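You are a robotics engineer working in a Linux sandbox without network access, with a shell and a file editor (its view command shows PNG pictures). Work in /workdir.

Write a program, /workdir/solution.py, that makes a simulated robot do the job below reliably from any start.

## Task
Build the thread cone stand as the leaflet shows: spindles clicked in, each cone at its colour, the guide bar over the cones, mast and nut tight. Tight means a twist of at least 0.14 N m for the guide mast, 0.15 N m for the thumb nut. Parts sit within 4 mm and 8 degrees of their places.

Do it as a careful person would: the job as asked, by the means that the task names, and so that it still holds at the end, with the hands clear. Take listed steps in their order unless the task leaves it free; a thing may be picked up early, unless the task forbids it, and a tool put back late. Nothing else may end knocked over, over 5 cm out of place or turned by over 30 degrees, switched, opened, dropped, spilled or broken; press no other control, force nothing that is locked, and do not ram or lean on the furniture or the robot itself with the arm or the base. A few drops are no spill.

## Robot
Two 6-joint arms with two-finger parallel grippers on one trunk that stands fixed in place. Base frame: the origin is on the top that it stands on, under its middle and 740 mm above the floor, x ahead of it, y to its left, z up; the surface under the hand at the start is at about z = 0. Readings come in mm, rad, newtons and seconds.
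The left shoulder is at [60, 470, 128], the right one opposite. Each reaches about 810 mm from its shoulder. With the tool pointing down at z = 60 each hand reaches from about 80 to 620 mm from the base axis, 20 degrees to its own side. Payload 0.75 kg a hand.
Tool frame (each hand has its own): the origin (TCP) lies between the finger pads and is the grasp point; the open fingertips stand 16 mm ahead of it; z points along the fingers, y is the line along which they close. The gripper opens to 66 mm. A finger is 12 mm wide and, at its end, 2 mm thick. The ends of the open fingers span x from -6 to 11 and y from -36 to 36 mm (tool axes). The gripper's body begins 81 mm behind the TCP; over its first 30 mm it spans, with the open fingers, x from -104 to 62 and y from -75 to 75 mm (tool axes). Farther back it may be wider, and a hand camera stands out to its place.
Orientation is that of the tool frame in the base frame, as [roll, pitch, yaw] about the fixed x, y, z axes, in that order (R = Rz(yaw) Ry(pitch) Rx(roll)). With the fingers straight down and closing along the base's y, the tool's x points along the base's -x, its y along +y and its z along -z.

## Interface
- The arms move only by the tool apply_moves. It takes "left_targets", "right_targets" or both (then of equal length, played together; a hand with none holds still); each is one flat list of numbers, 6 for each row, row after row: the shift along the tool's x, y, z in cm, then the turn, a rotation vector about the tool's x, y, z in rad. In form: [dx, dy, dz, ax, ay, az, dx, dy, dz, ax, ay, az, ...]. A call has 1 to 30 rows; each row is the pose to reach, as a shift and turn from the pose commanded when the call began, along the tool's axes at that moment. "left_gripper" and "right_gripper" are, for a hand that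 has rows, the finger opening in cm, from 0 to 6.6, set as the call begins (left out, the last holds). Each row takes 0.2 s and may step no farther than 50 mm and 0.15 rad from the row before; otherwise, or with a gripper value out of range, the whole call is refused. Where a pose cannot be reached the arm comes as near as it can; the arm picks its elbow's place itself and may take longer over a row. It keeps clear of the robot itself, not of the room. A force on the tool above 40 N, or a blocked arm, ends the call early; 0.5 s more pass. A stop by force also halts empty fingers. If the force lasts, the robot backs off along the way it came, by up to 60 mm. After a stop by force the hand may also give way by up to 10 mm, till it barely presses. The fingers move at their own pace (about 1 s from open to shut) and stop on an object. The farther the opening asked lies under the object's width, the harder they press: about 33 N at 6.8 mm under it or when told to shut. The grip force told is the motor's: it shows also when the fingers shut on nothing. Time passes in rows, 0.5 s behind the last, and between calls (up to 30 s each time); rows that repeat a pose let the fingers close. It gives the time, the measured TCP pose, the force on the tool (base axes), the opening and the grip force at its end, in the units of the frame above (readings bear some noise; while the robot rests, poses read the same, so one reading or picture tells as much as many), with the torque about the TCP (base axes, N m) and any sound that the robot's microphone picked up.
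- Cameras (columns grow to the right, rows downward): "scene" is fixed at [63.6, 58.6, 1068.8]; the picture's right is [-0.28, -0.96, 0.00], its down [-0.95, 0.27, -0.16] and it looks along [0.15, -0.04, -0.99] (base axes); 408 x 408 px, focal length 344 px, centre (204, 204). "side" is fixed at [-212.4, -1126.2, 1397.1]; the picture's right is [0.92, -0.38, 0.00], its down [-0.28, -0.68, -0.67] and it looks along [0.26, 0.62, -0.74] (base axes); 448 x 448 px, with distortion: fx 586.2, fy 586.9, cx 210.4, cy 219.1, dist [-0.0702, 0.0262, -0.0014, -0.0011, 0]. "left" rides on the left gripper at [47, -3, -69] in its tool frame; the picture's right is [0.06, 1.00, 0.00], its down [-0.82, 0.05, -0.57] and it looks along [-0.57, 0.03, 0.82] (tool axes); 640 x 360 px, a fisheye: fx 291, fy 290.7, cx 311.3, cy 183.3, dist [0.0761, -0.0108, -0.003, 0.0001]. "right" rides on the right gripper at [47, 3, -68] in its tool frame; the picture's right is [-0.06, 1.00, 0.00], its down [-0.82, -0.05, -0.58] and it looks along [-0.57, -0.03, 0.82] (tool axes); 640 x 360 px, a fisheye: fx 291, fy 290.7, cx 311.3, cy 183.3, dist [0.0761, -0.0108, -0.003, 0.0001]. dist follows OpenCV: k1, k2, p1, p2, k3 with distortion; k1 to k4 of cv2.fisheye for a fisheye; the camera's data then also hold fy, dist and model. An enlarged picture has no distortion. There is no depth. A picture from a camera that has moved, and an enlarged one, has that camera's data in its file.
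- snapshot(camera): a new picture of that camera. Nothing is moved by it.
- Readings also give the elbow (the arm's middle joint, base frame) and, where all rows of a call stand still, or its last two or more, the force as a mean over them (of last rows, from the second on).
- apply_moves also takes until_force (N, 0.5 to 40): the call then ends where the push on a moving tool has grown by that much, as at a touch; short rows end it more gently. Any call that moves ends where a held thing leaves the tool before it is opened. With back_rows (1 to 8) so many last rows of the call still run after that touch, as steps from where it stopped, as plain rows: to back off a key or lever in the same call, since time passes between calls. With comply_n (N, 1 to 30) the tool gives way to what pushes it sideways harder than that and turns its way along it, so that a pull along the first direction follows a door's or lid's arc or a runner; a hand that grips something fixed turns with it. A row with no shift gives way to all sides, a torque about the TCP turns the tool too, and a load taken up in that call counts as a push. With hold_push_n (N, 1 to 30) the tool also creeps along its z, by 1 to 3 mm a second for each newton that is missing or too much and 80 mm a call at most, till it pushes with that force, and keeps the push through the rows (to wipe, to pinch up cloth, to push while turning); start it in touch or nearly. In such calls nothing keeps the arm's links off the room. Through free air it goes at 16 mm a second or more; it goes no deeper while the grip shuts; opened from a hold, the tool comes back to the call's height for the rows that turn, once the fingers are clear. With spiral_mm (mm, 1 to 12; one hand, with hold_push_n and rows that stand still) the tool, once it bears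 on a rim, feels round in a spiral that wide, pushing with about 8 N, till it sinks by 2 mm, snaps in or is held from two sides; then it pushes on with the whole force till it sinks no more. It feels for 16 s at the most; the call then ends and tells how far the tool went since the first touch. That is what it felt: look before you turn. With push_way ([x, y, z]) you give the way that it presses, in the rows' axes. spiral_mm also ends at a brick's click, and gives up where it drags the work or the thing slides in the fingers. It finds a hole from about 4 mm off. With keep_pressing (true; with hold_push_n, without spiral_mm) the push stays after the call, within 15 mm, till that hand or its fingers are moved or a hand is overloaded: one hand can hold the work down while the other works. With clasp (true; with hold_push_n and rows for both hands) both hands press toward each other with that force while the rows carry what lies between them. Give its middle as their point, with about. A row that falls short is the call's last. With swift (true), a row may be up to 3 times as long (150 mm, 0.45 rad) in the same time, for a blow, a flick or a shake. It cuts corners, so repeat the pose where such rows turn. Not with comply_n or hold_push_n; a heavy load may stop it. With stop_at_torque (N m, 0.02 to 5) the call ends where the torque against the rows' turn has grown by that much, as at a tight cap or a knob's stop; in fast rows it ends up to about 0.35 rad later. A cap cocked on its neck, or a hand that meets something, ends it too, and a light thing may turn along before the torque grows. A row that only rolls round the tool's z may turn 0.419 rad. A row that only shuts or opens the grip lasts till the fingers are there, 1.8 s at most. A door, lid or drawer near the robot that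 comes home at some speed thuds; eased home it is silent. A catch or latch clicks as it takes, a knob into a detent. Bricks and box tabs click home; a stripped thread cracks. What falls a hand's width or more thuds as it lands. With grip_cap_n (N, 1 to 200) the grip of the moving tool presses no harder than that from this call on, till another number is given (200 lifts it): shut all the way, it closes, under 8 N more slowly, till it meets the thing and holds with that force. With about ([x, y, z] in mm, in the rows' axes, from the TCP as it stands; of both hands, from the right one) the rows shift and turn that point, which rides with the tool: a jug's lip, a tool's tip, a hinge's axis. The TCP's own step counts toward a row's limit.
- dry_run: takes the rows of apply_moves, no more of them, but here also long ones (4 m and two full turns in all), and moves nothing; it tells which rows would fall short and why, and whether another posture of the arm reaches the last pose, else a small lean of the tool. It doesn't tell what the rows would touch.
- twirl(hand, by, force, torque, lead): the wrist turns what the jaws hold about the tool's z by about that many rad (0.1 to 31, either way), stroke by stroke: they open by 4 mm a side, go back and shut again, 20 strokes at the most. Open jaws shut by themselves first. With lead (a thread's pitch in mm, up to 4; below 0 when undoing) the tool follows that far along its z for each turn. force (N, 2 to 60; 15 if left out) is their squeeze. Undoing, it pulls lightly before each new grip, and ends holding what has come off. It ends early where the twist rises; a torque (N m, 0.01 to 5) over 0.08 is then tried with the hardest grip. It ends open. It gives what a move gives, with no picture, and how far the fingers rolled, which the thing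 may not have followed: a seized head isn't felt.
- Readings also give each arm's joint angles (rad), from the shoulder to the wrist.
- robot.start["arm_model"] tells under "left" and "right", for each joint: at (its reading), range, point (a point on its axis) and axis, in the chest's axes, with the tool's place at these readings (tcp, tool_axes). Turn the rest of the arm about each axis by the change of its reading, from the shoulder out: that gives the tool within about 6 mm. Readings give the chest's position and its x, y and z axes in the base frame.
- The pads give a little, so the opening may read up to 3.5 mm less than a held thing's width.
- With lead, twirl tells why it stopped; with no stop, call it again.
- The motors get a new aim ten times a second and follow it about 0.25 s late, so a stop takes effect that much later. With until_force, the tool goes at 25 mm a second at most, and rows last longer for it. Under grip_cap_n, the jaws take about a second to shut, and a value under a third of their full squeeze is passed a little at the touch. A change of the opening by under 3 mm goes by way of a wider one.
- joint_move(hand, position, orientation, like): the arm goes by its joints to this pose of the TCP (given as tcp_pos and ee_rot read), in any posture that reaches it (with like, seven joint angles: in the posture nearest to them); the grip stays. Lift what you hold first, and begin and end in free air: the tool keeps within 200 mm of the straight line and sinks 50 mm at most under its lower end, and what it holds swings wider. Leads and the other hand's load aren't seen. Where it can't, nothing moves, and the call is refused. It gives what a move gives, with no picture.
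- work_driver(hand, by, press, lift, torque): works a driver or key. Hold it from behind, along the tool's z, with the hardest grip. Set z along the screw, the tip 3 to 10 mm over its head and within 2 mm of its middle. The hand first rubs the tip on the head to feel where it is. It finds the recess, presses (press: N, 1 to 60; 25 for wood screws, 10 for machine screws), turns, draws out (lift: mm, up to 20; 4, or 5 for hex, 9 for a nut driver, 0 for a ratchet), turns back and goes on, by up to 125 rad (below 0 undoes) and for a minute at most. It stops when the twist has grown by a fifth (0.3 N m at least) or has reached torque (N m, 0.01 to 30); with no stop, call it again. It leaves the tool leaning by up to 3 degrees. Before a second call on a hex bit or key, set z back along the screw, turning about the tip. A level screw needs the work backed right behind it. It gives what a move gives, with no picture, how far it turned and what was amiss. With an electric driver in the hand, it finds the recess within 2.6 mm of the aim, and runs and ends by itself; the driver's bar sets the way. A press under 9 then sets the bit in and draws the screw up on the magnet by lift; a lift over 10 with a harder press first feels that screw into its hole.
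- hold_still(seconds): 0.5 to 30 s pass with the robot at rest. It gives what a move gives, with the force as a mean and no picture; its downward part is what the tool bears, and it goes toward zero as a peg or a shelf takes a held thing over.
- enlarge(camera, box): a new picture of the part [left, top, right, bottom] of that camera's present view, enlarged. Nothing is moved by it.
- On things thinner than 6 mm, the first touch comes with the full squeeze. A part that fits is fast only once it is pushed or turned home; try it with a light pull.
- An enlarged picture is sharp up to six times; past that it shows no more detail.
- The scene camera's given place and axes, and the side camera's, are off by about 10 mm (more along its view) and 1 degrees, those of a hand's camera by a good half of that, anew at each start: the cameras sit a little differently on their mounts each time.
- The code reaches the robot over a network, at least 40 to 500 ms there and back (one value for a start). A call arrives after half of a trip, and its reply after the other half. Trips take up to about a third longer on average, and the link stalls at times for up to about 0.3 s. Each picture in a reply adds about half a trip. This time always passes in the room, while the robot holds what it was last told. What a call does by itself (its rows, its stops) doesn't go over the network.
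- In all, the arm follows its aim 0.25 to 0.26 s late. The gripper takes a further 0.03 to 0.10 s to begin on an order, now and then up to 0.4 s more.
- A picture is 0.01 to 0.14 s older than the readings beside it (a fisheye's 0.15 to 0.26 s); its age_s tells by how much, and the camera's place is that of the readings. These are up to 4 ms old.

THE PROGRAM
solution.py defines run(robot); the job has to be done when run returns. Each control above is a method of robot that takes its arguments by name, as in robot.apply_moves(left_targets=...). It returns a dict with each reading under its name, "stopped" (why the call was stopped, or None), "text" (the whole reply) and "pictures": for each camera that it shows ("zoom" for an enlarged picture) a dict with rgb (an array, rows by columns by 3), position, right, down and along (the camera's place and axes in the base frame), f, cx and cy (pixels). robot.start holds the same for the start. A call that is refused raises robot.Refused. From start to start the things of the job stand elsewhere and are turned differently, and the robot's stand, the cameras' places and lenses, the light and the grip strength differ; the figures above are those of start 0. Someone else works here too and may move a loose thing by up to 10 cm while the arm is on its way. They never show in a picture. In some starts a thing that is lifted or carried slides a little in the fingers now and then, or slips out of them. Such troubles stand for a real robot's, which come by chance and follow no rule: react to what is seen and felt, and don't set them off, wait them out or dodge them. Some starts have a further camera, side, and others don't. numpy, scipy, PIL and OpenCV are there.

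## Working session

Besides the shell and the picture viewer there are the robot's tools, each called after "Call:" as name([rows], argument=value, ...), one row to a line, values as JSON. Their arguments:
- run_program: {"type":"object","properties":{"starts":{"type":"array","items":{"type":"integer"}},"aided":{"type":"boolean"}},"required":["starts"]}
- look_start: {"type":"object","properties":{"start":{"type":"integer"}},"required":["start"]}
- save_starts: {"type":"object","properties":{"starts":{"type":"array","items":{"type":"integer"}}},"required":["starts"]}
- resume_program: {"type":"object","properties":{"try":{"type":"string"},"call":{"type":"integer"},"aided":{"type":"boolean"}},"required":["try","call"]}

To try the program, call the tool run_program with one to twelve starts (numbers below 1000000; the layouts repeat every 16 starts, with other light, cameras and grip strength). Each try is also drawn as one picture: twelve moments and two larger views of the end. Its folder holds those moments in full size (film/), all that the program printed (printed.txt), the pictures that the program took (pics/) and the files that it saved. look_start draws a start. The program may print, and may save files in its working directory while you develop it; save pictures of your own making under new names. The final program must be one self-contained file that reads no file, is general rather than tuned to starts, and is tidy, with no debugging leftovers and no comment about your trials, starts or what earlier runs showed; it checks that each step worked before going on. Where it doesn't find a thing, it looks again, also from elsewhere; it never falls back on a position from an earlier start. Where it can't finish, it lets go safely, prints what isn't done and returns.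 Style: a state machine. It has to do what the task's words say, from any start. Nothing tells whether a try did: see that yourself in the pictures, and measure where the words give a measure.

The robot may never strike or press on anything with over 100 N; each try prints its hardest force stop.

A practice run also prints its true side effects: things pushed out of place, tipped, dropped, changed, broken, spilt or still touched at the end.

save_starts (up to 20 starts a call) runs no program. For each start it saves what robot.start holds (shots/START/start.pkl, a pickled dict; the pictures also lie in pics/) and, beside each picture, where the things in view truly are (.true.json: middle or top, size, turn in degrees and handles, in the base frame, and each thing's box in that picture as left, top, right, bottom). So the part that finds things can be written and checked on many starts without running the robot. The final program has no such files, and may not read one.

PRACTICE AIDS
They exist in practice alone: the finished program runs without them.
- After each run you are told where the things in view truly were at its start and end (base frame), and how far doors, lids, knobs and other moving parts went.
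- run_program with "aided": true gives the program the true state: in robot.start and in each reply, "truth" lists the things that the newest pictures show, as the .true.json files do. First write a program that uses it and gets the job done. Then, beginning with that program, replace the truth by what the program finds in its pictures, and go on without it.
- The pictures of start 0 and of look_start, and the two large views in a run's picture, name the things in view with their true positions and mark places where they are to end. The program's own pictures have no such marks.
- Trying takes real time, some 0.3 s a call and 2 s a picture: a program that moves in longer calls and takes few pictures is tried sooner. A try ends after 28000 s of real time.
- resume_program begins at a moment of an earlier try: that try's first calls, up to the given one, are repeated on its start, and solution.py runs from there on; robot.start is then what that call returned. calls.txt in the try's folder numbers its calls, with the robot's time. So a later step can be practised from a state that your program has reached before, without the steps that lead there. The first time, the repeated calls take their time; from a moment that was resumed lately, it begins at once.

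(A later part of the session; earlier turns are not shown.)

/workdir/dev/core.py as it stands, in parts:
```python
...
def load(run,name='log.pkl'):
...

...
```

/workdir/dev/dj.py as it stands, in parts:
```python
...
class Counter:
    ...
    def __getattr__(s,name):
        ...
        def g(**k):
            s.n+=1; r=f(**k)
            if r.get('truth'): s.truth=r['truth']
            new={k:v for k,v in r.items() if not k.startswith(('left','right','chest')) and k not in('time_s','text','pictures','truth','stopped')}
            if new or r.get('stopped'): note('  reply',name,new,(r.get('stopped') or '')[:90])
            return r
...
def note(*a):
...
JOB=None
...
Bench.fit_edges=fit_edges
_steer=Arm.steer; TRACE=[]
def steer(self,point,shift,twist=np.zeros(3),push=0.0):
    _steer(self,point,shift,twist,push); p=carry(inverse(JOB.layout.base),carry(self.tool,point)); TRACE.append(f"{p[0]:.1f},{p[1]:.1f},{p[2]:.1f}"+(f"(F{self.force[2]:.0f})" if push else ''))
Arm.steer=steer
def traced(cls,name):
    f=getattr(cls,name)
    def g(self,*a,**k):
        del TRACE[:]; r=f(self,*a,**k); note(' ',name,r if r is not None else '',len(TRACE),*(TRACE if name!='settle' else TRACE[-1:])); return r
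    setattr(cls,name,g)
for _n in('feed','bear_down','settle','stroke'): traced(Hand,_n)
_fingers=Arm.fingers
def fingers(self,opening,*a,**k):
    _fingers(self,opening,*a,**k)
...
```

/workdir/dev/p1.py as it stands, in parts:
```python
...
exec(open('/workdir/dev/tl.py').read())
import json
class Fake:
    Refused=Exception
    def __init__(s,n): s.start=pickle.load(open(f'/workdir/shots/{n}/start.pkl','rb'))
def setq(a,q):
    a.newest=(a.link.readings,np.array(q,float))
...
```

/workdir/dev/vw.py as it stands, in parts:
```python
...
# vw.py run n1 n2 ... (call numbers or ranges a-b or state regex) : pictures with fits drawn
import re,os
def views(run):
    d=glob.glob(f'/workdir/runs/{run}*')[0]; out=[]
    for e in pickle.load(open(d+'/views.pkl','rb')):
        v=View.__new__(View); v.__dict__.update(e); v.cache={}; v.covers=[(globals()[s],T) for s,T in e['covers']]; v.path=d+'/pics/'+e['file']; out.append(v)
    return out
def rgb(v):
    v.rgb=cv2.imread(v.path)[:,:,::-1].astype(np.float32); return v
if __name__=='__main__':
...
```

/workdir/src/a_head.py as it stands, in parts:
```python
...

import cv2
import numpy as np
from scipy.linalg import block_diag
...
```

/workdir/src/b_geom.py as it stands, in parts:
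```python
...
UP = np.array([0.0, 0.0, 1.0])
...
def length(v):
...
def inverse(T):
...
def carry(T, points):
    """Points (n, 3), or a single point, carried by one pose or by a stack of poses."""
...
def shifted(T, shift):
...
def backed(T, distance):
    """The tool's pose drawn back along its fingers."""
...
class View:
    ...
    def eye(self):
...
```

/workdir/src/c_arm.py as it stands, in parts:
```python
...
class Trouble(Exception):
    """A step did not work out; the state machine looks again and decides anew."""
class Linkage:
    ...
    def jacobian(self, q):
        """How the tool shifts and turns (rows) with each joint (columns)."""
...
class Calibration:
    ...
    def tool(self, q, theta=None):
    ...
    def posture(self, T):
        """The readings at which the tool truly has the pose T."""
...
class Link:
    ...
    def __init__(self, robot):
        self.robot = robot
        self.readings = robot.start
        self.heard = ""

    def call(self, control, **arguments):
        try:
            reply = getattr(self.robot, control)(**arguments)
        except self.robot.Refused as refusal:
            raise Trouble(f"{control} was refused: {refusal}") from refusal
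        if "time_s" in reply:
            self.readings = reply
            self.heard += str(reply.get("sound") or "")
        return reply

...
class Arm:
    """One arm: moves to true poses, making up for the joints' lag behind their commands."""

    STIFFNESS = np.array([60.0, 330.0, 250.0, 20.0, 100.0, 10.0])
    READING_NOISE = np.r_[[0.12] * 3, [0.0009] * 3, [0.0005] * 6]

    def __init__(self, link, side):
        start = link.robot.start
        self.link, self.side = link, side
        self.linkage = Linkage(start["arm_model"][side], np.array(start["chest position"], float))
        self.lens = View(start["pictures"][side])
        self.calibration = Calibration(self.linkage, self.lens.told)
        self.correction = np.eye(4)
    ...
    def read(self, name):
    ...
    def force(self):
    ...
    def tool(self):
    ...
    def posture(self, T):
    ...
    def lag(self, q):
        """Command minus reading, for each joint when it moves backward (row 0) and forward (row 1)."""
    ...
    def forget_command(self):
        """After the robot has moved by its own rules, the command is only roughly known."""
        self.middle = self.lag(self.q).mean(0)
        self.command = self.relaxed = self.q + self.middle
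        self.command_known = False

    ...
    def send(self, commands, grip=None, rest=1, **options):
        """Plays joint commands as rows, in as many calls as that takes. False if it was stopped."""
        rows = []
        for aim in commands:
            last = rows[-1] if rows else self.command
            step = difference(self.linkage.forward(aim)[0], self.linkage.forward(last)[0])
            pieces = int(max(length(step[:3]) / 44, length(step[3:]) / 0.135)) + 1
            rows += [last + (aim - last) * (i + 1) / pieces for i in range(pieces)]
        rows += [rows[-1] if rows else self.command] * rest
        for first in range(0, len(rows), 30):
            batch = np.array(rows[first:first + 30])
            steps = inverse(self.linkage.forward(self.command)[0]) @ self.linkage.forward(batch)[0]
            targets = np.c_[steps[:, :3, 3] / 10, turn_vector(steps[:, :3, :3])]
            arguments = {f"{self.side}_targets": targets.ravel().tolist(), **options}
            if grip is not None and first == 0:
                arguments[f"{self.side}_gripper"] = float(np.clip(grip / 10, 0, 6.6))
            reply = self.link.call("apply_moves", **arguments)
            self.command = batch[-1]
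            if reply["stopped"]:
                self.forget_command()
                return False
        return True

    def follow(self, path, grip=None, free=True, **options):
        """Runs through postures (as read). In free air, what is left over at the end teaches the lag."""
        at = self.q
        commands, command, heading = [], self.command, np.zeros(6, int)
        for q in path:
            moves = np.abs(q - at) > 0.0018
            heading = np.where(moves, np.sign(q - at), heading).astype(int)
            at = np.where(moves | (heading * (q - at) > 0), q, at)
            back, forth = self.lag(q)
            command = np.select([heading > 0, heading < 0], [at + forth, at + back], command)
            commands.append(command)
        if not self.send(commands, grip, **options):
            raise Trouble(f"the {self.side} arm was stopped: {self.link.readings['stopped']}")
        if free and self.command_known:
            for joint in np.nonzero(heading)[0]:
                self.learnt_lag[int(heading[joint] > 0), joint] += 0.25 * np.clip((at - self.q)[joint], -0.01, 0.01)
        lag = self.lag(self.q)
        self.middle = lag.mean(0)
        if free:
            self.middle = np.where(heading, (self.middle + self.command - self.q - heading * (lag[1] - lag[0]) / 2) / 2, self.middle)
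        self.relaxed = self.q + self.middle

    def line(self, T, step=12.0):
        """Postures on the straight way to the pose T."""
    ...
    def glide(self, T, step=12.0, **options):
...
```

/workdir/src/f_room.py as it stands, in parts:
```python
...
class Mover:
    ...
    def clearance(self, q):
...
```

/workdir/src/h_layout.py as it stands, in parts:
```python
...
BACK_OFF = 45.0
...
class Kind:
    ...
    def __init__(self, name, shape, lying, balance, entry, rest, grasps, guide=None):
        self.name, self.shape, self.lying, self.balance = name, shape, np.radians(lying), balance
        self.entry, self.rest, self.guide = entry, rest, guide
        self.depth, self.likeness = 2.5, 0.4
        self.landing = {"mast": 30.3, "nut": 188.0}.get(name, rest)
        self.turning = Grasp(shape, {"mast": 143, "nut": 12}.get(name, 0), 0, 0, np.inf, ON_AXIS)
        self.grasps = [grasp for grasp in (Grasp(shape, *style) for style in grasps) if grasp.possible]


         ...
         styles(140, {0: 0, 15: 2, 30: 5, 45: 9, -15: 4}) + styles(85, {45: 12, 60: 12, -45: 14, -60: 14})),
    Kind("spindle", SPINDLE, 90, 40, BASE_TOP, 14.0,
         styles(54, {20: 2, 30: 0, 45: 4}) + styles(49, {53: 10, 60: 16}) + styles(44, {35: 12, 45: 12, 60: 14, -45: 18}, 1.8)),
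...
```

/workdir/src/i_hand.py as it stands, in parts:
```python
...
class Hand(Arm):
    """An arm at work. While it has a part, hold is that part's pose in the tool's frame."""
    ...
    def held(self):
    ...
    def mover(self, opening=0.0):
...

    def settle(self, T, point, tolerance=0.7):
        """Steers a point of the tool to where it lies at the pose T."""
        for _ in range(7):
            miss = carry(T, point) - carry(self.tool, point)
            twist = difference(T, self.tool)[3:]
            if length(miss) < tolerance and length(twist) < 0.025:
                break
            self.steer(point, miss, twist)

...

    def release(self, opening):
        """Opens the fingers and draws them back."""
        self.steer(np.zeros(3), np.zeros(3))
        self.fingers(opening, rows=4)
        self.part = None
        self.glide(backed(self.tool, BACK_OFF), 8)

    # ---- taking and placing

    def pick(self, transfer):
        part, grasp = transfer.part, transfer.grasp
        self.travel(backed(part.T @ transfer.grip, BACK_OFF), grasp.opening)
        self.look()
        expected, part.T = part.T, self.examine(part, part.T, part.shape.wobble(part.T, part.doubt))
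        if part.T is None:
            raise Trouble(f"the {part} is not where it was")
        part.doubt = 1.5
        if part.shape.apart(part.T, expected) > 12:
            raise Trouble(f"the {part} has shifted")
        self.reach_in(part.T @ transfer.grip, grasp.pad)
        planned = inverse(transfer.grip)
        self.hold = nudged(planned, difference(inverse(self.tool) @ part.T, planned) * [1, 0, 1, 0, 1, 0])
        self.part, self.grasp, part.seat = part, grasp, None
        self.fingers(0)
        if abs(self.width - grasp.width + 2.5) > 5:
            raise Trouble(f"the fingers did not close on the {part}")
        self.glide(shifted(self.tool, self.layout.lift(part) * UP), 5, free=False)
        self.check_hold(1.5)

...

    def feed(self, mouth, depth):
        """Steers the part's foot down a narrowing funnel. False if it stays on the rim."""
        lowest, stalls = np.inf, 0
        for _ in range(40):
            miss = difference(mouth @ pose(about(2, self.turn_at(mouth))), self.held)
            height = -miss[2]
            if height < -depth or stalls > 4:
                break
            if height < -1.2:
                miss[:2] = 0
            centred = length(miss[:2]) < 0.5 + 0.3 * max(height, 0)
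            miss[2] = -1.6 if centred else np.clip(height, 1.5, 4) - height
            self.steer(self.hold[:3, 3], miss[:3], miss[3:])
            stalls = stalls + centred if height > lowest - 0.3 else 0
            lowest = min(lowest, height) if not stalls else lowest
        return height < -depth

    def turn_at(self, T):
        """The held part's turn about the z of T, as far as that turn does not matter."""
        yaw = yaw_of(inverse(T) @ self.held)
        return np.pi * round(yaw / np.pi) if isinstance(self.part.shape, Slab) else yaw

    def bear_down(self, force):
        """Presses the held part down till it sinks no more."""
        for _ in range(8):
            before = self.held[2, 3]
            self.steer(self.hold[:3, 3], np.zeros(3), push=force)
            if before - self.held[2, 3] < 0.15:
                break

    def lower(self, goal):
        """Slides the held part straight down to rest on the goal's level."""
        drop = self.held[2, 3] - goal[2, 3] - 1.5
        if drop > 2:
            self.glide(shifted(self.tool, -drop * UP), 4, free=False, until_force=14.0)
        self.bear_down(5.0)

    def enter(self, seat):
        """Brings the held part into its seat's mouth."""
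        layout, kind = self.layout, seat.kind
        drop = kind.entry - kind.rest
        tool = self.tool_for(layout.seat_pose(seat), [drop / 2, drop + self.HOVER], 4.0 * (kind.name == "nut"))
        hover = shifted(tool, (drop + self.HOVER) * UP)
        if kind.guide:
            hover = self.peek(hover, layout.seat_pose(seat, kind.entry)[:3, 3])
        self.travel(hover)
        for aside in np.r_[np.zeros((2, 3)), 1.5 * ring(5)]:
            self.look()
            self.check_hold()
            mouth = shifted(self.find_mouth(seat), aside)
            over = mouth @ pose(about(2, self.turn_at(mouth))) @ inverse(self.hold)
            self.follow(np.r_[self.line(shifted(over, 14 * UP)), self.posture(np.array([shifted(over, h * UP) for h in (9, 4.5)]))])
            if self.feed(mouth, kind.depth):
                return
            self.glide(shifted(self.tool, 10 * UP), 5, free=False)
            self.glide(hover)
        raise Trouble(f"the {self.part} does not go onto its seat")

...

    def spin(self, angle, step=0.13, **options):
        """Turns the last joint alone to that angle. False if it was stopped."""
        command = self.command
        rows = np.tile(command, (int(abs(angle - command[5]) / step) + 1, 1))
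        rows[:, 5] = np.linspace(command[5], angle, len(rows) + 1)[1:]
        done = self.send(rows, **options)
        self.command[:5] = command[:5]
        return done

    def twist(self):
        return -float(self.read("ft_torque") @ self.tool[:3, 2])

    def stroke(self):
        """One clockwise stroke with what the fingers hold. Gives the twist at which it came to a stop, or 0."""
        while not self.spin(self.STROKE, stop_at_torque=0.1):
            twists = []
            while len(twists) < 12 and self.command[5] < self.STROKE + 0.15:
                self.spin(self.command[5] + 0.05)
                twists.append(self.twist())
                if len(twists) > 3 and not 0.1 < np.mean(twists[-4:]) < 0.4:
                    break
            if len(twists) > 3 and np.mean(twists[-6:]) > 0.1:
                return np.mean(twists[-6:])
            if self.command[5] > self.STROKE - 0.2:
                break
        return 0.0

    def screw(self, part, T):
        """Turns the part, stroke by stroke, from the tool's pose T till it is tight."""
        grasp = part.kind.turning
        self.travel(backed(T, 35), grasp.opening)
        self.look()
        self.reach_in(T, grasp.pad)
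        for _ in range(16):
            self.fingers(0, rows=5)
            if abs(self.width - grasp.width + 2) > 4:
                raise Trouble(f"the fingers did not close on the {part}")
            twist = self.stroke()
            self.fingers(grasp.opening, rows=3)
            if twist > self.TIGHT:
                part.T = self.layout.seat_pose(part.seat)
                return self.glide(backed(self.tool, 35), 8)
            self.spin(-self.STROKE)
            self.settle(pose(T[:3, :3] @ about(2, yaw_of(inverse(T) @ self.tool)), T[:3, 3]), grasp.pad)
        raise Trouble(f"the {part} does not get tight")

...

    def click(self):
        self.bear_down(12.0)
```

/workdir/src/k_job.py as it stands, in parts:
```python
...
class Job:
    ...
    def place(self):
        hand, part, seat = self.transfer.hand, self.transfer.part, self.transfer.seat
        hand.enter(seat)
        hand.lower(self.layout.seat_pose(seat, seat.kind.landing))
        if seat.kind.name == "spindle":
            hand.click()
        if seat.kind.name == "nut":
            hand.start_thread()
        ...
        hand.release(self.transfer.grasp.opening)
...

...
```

View /workdir/tmp/a.png

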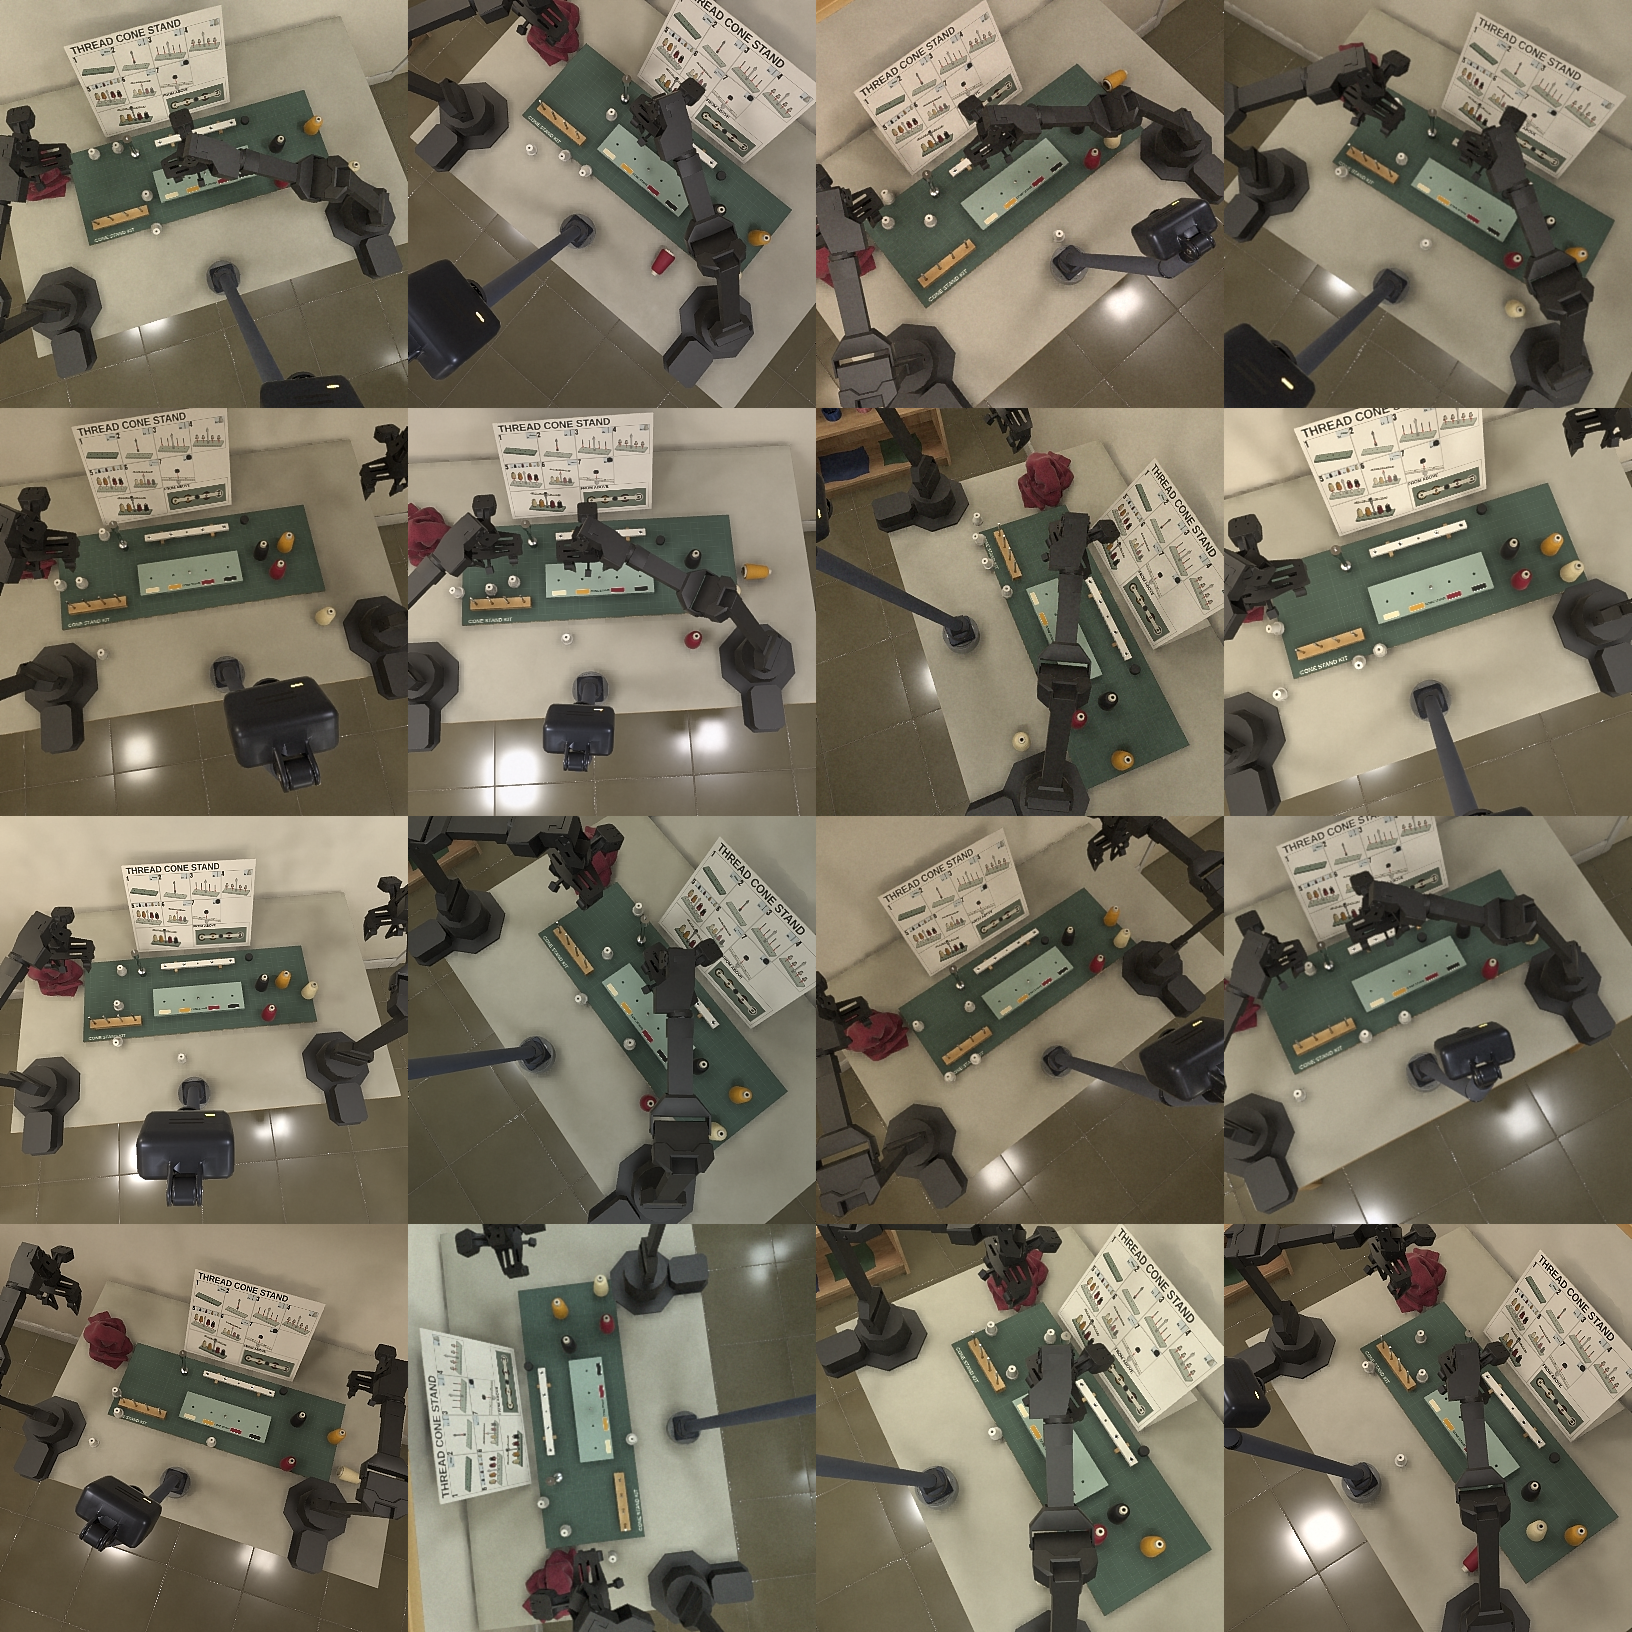

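```bash
cd /workdir && ls runs/021_start8/pics | grep png | tr '\n' ' '; ls runs/021_start8; awk 'NR>=126 && NR<=141' runs/021_start8/calls.txt
```

```text
000_left.png 000_right.png 000_scene.png 000_side.png 006_scene.png 009_left.png 011_left.png 014_left.png 016_left.png 019_left.png 022_left.png 028_right.png 030_right.png 033_right.png 035_right.png 038_right.png 041_right.png 047_left.png 048_zoom.png 056_zoom.png 059_left.png 060_zoom.png 090_left.png 091_zoom.png 114_left.png 115_zoom.png 132_left.png 133_zoom.png 140_right.png 222_right.png 223_zoom.png 235_zoom.png 238_right.png 239_zoom.png 252_right.png 253_zoom.png 266_right.png 267_zoom.png 296_right.png 297_zoom.png 298_right.png 302_right.png 303_zoom.png 308_left.png 309_zoom.png 318_zoom.png 322_left.png 323_zoom.png calls.txt
ck_0.pkl
ck_110.pkl
ck_112.pkl
ck_187.pkl
ck_202.pkl
ck_265.pkl
ck_267.pkl
ck_281.pkl
ck_31.pkl
ck_321.pkl
ck_4.pkl
ck_43.pkl
ck_5.pkl
film
film.png
notes.txt
pics
printed.txt
solution.py
views.pkl
126 205.7 s apply_moves
127 212.7 s apply_moves
128 216.1 s apply_moves
129 217.8 s apply_moves
130 224.4 s apply_moves
131 228.0 s apply_moves
132 228.9 s apply_moves
133 229.7 s apply_moves
134 230.5 s apply_moves
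135 231.4 s apply_moves
136 232.2 s apply_moves
137 233.0 s apply_moves
138 233.9 s apply_moves
139 235.9 s apply_moves
140 242.9 s apply_moves
141 246.6 s apply_moves
```

```bash
cd /workdir/dev && python - <<'E'
s=open('vw.py').read()
s=s.replace("v.path=d+'/pics/'+e['file']; out.append(v)\n","out.append(v)\n    files=sorted(glob.glob(d+'/pics/*.png'),key=lambda f:int(os.path.basename(f).split('_')[0]))\n    for v,f in zip(out[::-1],files[::-1]): v.path=f\n")
open('vw.py','w').write(s)
E
python vw.py 021 36 43 45 46 112 191 202 205 206 261 267 285
```

```text
(no output)
```

View /workdir/tmp/a.png

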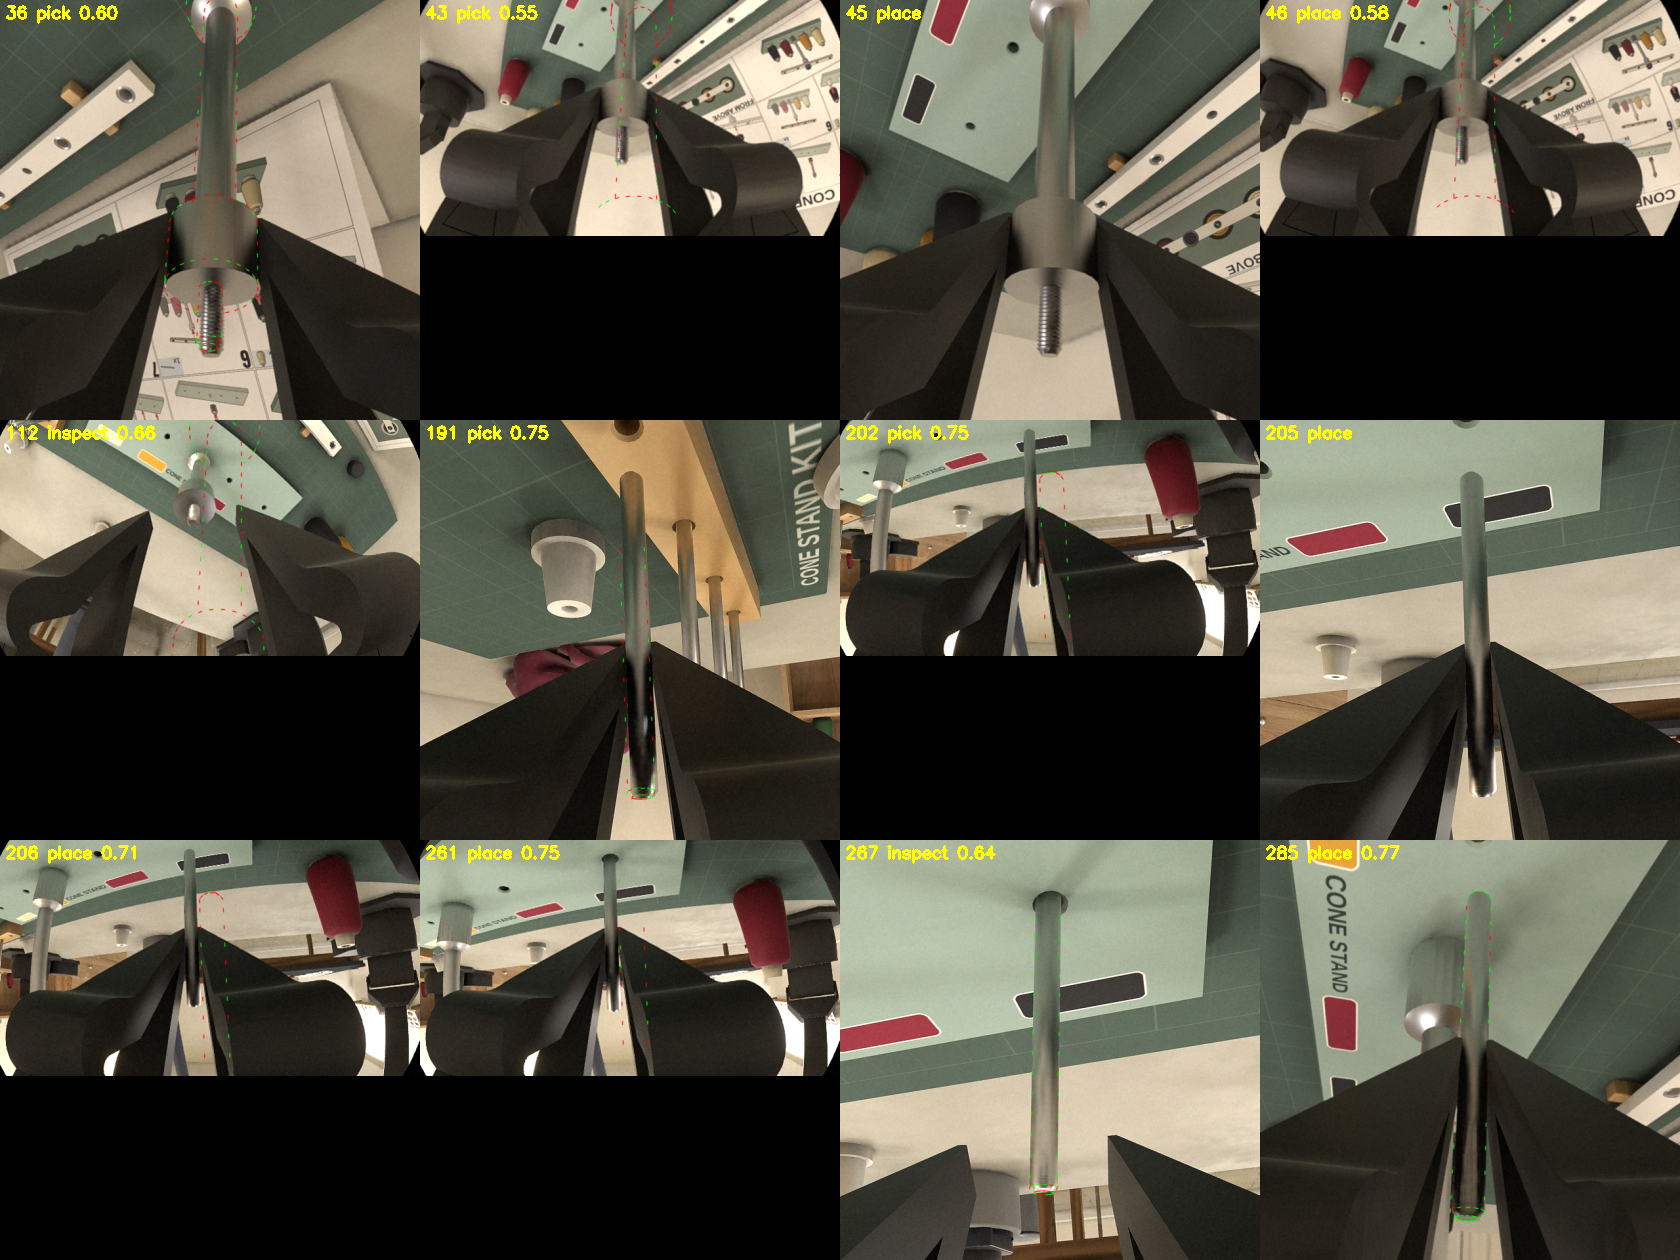

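```bash
cd /workdir && python - <<'E'
p='src/c_arm.py'; s=open(p).read()
a=s.index("    def steer(self"); 
s=s[:a]+'''    def levers(self, point):
        """How a point, given in the tool's frame, shifts (rows) with each joint (columns)."""
        J = self.linkage.jacobian(self.q)
        return J[:3] + np.cross(J[3:].T, self.tool[:3, :3] @ point).T

    def play(self, commands, **options):
        if not self.send(commands, **options):
            raise Trouble(f"the {self.side} arm was stopped: {self.link.readings['stopped']}")

    def steer(self, point, shift):
        """One small step that shifts a point sideways. Only base and elbow move: the other joints stick and jump."""
        q, joints = self.q, [0, 2]
        J = self.levers(point)[:2, joints]
        step = 0.8 * np.linalg.solve(J.T @ J + 40 ** 2 * np.eye(2), J.T @ shift)
        back, forth = self.lag(q)[:, joints]
        way = np.clip(step * length(J.T) / 0.5, -1, 1)
        command = self.command.copy()
        command[joints] = (q + self.middle)[joints] + step + 0.38 * way * (forth - back)
        self.play([command], rest=0)
        self.middle[joints] += 0.5 * np.clip(step - (self.q - q)[joints], -0.003, 0.003)

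    def sink(self, point, distance):
        """Lowers a point by the shoulder alone and tells how far it went. What is missing presses, with 2 N a mm."""
        q, before = self.q, carry(self.tool, point)[2]
        aim = q[1] + self.lag(q)[1, 1] - distance / self.levers(point)[2, 1]
        rows = np.tile(self.command, (int(distance / 3) + 2, 1))
        rows[:, 1] = np.linspace(self.command[1], aim, len(rows) + 1)[1:]
        self.play(rows)
        return before - carry(self.tool, point)[2]

    def spin(self, angle, step=0.38, **options):
        """Turns the last joint alone to that angle. False if it was stopped."""
        command = self.command
        rows = np.tile(command, (int(abs(angle - command[5]) / step) + 1, 1))
        rows[:, 5] = np.linspace(command[5], angle, len(rows) + 1)[1:]
        done = self.send(rows, **options)
        self.command[:5] = command[:5]
        return done

    def fingers(self, opening):
        self.play([], grip=opening, rest=3)
'''
s=s.replace('''        if not self.send(commands, grip, **options):
            raise Trouble(f"the {self.side} arm was stopped: {self.link.readings['stopped']}")
        if free and''','''        self.play(commands, grip=grip, **options)
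        if free and''')
s=s.replace("0.25 * np.clip((at - self.q)[joint]","0.4 * np.clip((at - self.q)[joint]")
s=s.replace("        self.relaxed = self.q + self.middle\n","").replace("self.command = self.relaxed = self.q","self.command = self.q")
s=s.replace("    STIFFNESS = np.array([60.0, 330.0, 250.0, 20.0, 100.0, 10.0])\n","")
s=s.replace("length(step[3:]) / 0.135)) + 1","length(step[3:]) / (0.135 if (aim - last)[:5].any() else 0.4))) + 1")
s=s.replace('''self.heard += str(reply.get("sound") or "")''','''self.heard += re.findall(r"\\w+", str(reply.get("heard") or ""))''').replace('self.heard = ""','self.heard = []')
open(p,'w').write(s)
p='src/a_head.py'; s=open(p).read()
s=s.replace("import cv2\n","import re\n\nimport cv2\n"); open(p,'w').write(s)

p='src/i_hand.py'; s=open(p).read()
def cut(s,a,b,new): i=s.index(a); j=s.index(b,i) if b else len(s); return s[:i]+new+s[j:]
s=cut(s,"    def settle(self","    # ---- taking",'''    def settle(self, T, point, tolerance=0.8):
        """Steers a point of the tool to where it lies at the pose T, sideways more closely than in height."""
        for _ in range(4):
            miss = carry(T, point) - carry(self.tool, point)
            if miss[2] < -2.5:
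                self.sink(point, -miss[2])
            elif miss[2] > 2.5:
                self.glide(T, 4)
            elif length(miss[:2]) > tolerance:
                self.steer(point, miss[:2])

    def reach_in(self, T, pad):
        """The last stretch to a grasp."""
        if self.mover().clearance(self.line(T, 6)).min() < -0.5:
            raise Trouble("something is in the way of the fingers")
        self.glide(backed(T, 12.0), 11)
        self.glide(T, 5)
        self.settle(T, pad)

    def release(self, opening):
        """Opens the fingers and draws them back."""
        self.fingers(opening)
        self.part = None
        self.glide(backed(self.tool, BACK_OFF), 9)

''')
s=cut(s,"    def feed(self","    def turn_at",'''    def feed(self, mouth, kind):
        """Centres the part's foot over the mouth and lowers it in. False if it stays on the rim."""
        foot = self.hold[:3, 3]
        for _ in range(7):
            miss, arc = (mouth - self.held)[:3, 3], self.levers(foot)[:, 1]
            aside = miss[:2] - miss[2] * arc[:2] / arc[2]
            if miss[2] > -1.2:
                self.glide(shifted(self.tool, np.r_[aside, miss[2] + 6]), 4)
            elif length(aside) > kind.play / 4:
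                self.steer(foot, aside)
            else:
                break
        for beyond in (kind.depth + 1.5, 5.5):
            self.sink(foot, max((self.held - mouth)[2, 3], 0) + beyond)
            if (mouth - self.held)[2, 3] > kind.depth:
                return True
        return False

''')
s=cut(s,"    def bear_down","    def enter",'''    def lower(self, goal):
        """Slides the held part straight down to the goal's level and on till it rests."""
        drop = (self.held - goal)[2, 3] - 2
        if drop > 3:
            self.glide(shifted(self.tool, -drop * UP), 5, free=False)
        for _ in range(4):
            if self.sink(self.hold[:3, 3], 3.5) < 1.5:
                break

''')
s=s.replace('''            self.follow(np.r_[self.line(shifted(over, 14 * UP)), self.posture(np.array([shifted(over, h * UP) for h in (9, 4.5)]))])
            if self.feed(mouth, kind.depth):''','''            self.glide(shifted(over, 14 * UP))
            self.glide(shifted(over, 5 * UP), 4)
            if self.feed(mouth, kind):''')
s=cut(s,"    def spin(self","    def twist","")
s=s.replace("self.spin(self.STROKE, stop_at_torque=0.1)","self.spin(self.STROKE, 0.22, stop_at_torque=0.1)")
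s=s.replace("self.fingers(0, rows=5)","self.fingers(0)").replace("self.fingers(grasp.opening, rows=3)","self.fingers(grasp.opening)")
s=cut(s,"    def click",None,'''    def clicked(self):
        return [sound for sound in self.link.heard if sound in ("snap", "pop")][-1:] == ["snap"]

    def click(self):
        """Pushes the held spindle till it is heard to snap in."""
        for push in (4, 5.5, 7, 8):
            if not self.clicked():
                self.sink(self.hold[:3, 3], push)
        if not self.clicked():
            raise Trouble("the spindle does not click in")
''')
open(p,'w').write(s)
p='src/h_layout.py'; s=open(p).read()
s=s.replace("self.depth, self.likeness = 2.5, 0.4","self.depth, self.likeness, self.play = 3.0, 0.4, {'cone': 4}.get(name, 2.0)")
s=s.replace("BASE_TOP, 14.0,","BASE_TOP, 13.0,")
open(p,'w').write(s)
p='src/k_job.py'; s=open(p).read()
s=s.replace("        hand.enter(seat)\n","        self.link.heard.clear()\n        hand.enter(seat)\n")
open(p,'w').write(s)

p='dev/dj.py'; s=open(p).read()
s=cut(s,"_steer=Arm.steer","def traced",'''TRACE=[]
def tracing(name):
    f=getattr(Arm,name)
    def g(self,*a,**k):
        r=f(self,*a,**k); p=carry(inverse(JOB.layout.base),self.held[:3,3] if self.part else self.tool[:3,3]); TRACE.append(f"{name[:2]}{p[0]:.1f},{p[1]:.1f},{p[2]:.1f}"+(f"(F{self.force[2]:.0f})" if name=='sink' else '')); return r
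    setattr(Arm,name,g)
for _n in('steer','sink','glide'): tracing(_n)
_twist=Hand.twist
def twist(self):
    r=_twist(self); TRACE.append('%.2f:%.2f'%(self.q[5],r)); return r
Hand.twist=twist
''')
s=s.replace("del TRACE[:]; r=f(self,*a,**k); note(' ',name,r if r is not None else '',len(TRACE),*(TRACE if name!='settle' else TRACE[-1:])); return r","del TRACE[:-1]\n        try: r=f(self,*a,**k)\n        except Trouble: note(' ',name,'FAILED',*TRACE); raise\n        note(' ',name,r if r is not None else '',*TRACE,'tw %.2f'%_twist(self) if name=='stroke' else ''); return r")
s=s.replace("'feed','bear_down','settle','stroke'","'feed','lower','click','settle','stroke'")
s=s.replace("if new or r.get('stopped'): note('  reply',name,new,(r.get('stopped') or '')[:90])","if r.get('heard') or r.get('stopped'): note('  reply',name,r.get('heard'),(r.get('stopped') or '')[:75])")
open(p,'w').write(s)
p='dev/vw.py'; s=open(p).read()
s=cut(s,"    files=sorted","    return out","""    import json
    files=glob.glob(d+'/pics/*.json'); J=[json.load(open(f)) for f in files]; K=np.array([[*j['position'],j['cx'],j['cy'],j['f']] for j in J]); num=np.array([int(os.path.basename(f).split('_')[0]) for f in files]); last=0
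    for v in out:
        i=(length(K-np.r_[v.told[:3,3],v.centre,v.focal[0]])+1e-5*num+1e3*(num<=last)).argmin(); v.path=files[i][:-4]+'png'; last=num[i]
""")
open(p,'w').write(s)
E
echo "" > dev/y1.py; ./build.sh dev/tl.py dev/dj.py dev/ts.py
```

```text
(no output)
```

Call:
run_program(starts=[8,4,10], aided=true)

```text
start 8: the program ran to its end; ended at 1018 s after 602 calls; force stops 0; side effects: cs nut is still touched; picture: runs/022_start8/film.png
truly, at the start (base frame, mm): cone adapter middle [192.0, 242.0, 22.0], turned 37.0 degrees; cone adapter middle [120.0, 32.0, 17.0], turned -35.0 degrees; cone adapter middle [456.0, 225.0, 26.0], turned 64.0 degrees; cone adapter middle [322.0, 237.0, 26.0], turned 7.0 degrees; overlocker cone middle [308.0, -424.0, 50.0], turned -70.0 degrees; overlocker cone middle [356.0, -339.0, 50.0], turned -69.0 degrees; overlocker cone middle [240.0, -272.0, 50.0], turned -136.0 degrees; overlocker cone middle [350.0, -265.0, 50.0], turned -90.0 degrees; thread guide bar middle [455.0, -50.0, 24.0], turned -90.0 degrees; steel spindle middle [260.0, 312.0, 53.0], turned -90.0 degrees; steel spindle middle [260.0, 267.0, 53.0], turned -90.0 degrees; steel spindle middle [260.0, 222.0, 53.0], turned -90.0 degrees; steel spindle middle [260.0, 177.0, 53.0], turned -90.0 degrees; guide mast middle [440.0, 150.0, 93.0], turned -90.0 degrees; thumb nut middle [469.0, -238.0, 17.0], turned 47.0 degrees; red top middle [476.0, 468.0, 32.0], its own corners (two of the hem, then the upper outer ends) [[480.0, 389.0, 1.0], [472.0, 461.0, 1.0], [574.0, 517.0, 1.0], [399.0, 413.0, 1.0]], the middle of its top edge [498.0, 552.0, 5.0], 21% lying open
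truly, at the end (base frame, mm): cone adapter middle [315.0, -87.0, 44.0], turned -145.0 degrees; cone adapter middle [316.0, -155.0, 44.0], turned -104.0 degrees; cone adapter middle [314.0, 80.0, 44.0], turned 45.0 degrees; cone adapter middle [315.0, 13.0, 44.0], turned 148.0 degrees; overlocker cone middle [316.0, 80.0, 76.0], turned -120.0 degrees; overlocker cone middle [317.0, 13.0, 76.0], turned 140.0 degrees; overlocker cone middle [317.0, -88.0, 76.0], turned -116.0 degrees; overlocker cone middle [319.0, -155.0, 76.0], turned -110.0 degrees; thread guide bar middle [322.0, -38.0, 182.0], turned -89.0 degrees; steel spindle middle [314.0, 81.0, 55.0], turned -99.0 degrees; steel spindle middle [316.0, -87.0, 55.0], turned 69.0 degrees; steel spindle middle [315.0, 13.0, 55.0], turned 171.0 degrees; steel spindle middle [316.0, -155.0, 55.0], turned 13.0 degrees; guide mast middle [318.0, -37.0, 111.0], turned -125.0 degrees; thumb nut middle [322.0, -37.0, 200.0], turned -159.0 degrees; cone stand base middle [314.0, -37.0, 25.0], turned -90.0 degrees
place: the nut does not go onto its seat
calls 602 real 957 done 14 troubles 1

start 4: the program ran to its end; ended at 1310 s after 632 calls; force stops 0; side effects: none; picture: runs/022_start4/film.png
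truly, at the start (base frame, mm): cone adapter middle [491.0, 309.0, 26.0], turned -25.0 degrees; cone adapter middle [343.0, 454.0, 26.0], turned 137.0 degrees; cone adapter middle [340.0, 389.0, 26.0], turned 25.0 degrees; cone adapter middle [115.0, 344.0, 17.0], turned -176.0 degrees; overlocker cone middle [123.0, -311.0, 41.0], turned -87.0 degrees; overlocker cone middle [365.0, -244.0, 50.0], turned -22.0 degrees; overlocker cone middle [282.0, -202.0, 50.0], turned 35.0 degrees; overlocker cone middle [350.0, -165.0, 50.0], turned -90.0 degrees; thread guide bar middle [455.0, 50.0, 24.0], turned -90.0 degrees; steel spindle middle [260.0, 412.0, 53.0], turned -90.0 degrees; steel spindle middle [260.0, 367.0, 53.0], turned -90.0 degrees; steel spindle middle [260.0, 322.0, 53.0], turned -90.0 degrees; steel spindle middle [260.0, 277.0, 53.0], turned -90.0 degrees; guide mast middle [440.0, 250.0, 93.0], turned -90.0 degrees; thumb nut middle [475.0, -138.0, 17.0], turned -176.0 degrees; cone stand base middle [320.0, 60.0, 23.0], turned -90.0 degrees
truly, at the end (base frame, mm): cone adapter middle [318.0, -58.0, 42.0], turned -77.0 degrees; cone adapter middle [321.0, 178.0, 42.0], turned 67.0 degrees; cone adapter middle [319.0, 110.0, 42.0], turned 134.0 degrees; cone adapter middle [319.0, 10.0, 42.0], turned 93.0 degrees; overlocker cone middle [321.0, 178.0, 74.0], turned 3.0 degrees; overlocker cone middle [318.0, 111.0, 74.0], turned -61.0 degrees; overlocker cone middle [320.0, 10.0, 74.0], turned 54.0 degrees; overlocker cone middle [318.0, -59.0, 74.0], turned 39.0 degrees; thread guide bar middle [319.0, 59.0, 180.0], turned 52.0 degrees; steel spindle middle [318.0, -58.0, 53.0], turned 20.0 degrees; steel spindle middle [319.0, 10.0, 53.0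], turned 69.0 degrees; steel spindle middle [320.0, 178.0, 53.0], turned -100.0 degrees; steel spindle middle [320.0, 110.0, 53.0], turned 129.0 degrees; guide mast middle [319.0, 60.0, 109.0], turned -120.0 degrees; thumb nut middle [319.0, 60.0, 192.0], turned -148.0 degrees; red top middle [476.0, 568.0, 32.0], its own corners (two of the hem, then the upper outer ends) [[480.0, 489.0, 1.0], [472.0, 561.0, 1.0], [574.0, 617.0, 1.0], [399.0, 513.0, 1.0]], the middle of its top edge [498.0, 652.0, 5.0], 21% lying open
calls 632 real 1207 done 15 troubles 0

start 10: the program ran to its end; ended at 1229 s after 659 calls; force stops 0; side effects: none; picture: runs/022_start10/film.png
truly, at the start (base frame, mm): cone adapter middle [360.0, 287.0, 26.0], turned 116.0 degrees; cone adapter middle [316.0, 116.0, 26.0], turned 86.0 degrees; cone adapter middle [161.0, 198.0, 26.0], turned -61.0 degrees; cone adapter middle [161.0, 295.0, 26.0], turned -136.0 degrees; overlocker cone middle [200.0, -441.0, 50.0], turned -104.0 degrees; overlocker cone middle [286.0, -469.0, 50.0], turned -56.0 degrees; overlocker cone middle [178.0, -310.0, 50.0], turned 171.0 degrees; overlocker cone middle [315.0, -296.0, 50.0], turned 149.0 degrees; thread guide bar middle [405.0, -100.0, 24.0], turned -90.0 degrees; steel spindle middle [210.0, 262.0, 53.0], turned -90.0 degrees; steel spindle middle [210.0, 217.0, 53.0], turned -90.0 degrees; steel spindle middle [210.0, 172.0, 53.0], turned -90.0 degrees; steel spindle middle [210.0, 127.0, 53.0], turned -90.0 degrees; guide mast middle [390.0, 100.0, 93.0], turned -90.0 degrees; thumb nut middle [362.0, -233.0, 17.0], turned -70.0 degrees; red top middle [426.0, 418.0, 32.0], its own corners (two of the hem, then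 the upper outer ends) [[430.0, 339.0, 1.0], [422.0, 411.0, 1.0], [524.0, 467.0, 1.0], [349.0, 363.0, 1.0]], the middle of its top edge [448.0, 502.0, 5.0], 21% lying open
truly, at the end (base frame, mm): cone adapter middle [269.0, 28.0, 42.0], turned -19.0 degrees; cone adapter middle [270.0, -208.0, 42.0], turned -175.0 degrees; cone adapter middle [269.0, -140.0, 42.0], turned 32.0 degrees; cone adapter middle [268.0, -40.0, 42.0], turned 3.0 degrees; overlocker cone middle [270.0, 27.0, 74.0], turned 86.0 degrees; overlocker cone middle [268.0, -41.0, 74.0], turned -106.0 degrees; overlocker cone middle [269.0, -140.0, 74.0], turned -178.0 degrees; overlocker cone middle [271.0, -209.0, 74.0], turned 169.0 degrees; thread guide bar middle [270.0, -90.0, 180.0], turned 91.0 degrees; steel spindle middle [269.0, 28.0, 53.0], turned -100.0 degrees; steel spindle middle [269.0, -40.0, 53.0], turned 163.0 degrees; steel spindle middle [270.0, -140.0, 53.0], turned 11.0 degrees; steel spindle middle [270.0, -208.0, 53.0], turned 0.0 degrees; guide mast middle [269.0, -90.0, 109.0], turned -120.0 degrees; thumb nut middle [269.0, -90.0, 192.0], turned -158.0 degrees; red top middle [426.0, 418.0, 32.0], its own corners (two of the hem, then the upper outer ends) [[430.0, 339.0, 1.0], [422.0, 411.0, 1.0], [524.0, 467.0, 1.0], [349.0, 363.0, 1.0]], the middle of its top edge [448.0, 502.0, 5.0], 21% lying open
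calls 659 real 1178 done 15 troubles 0
```

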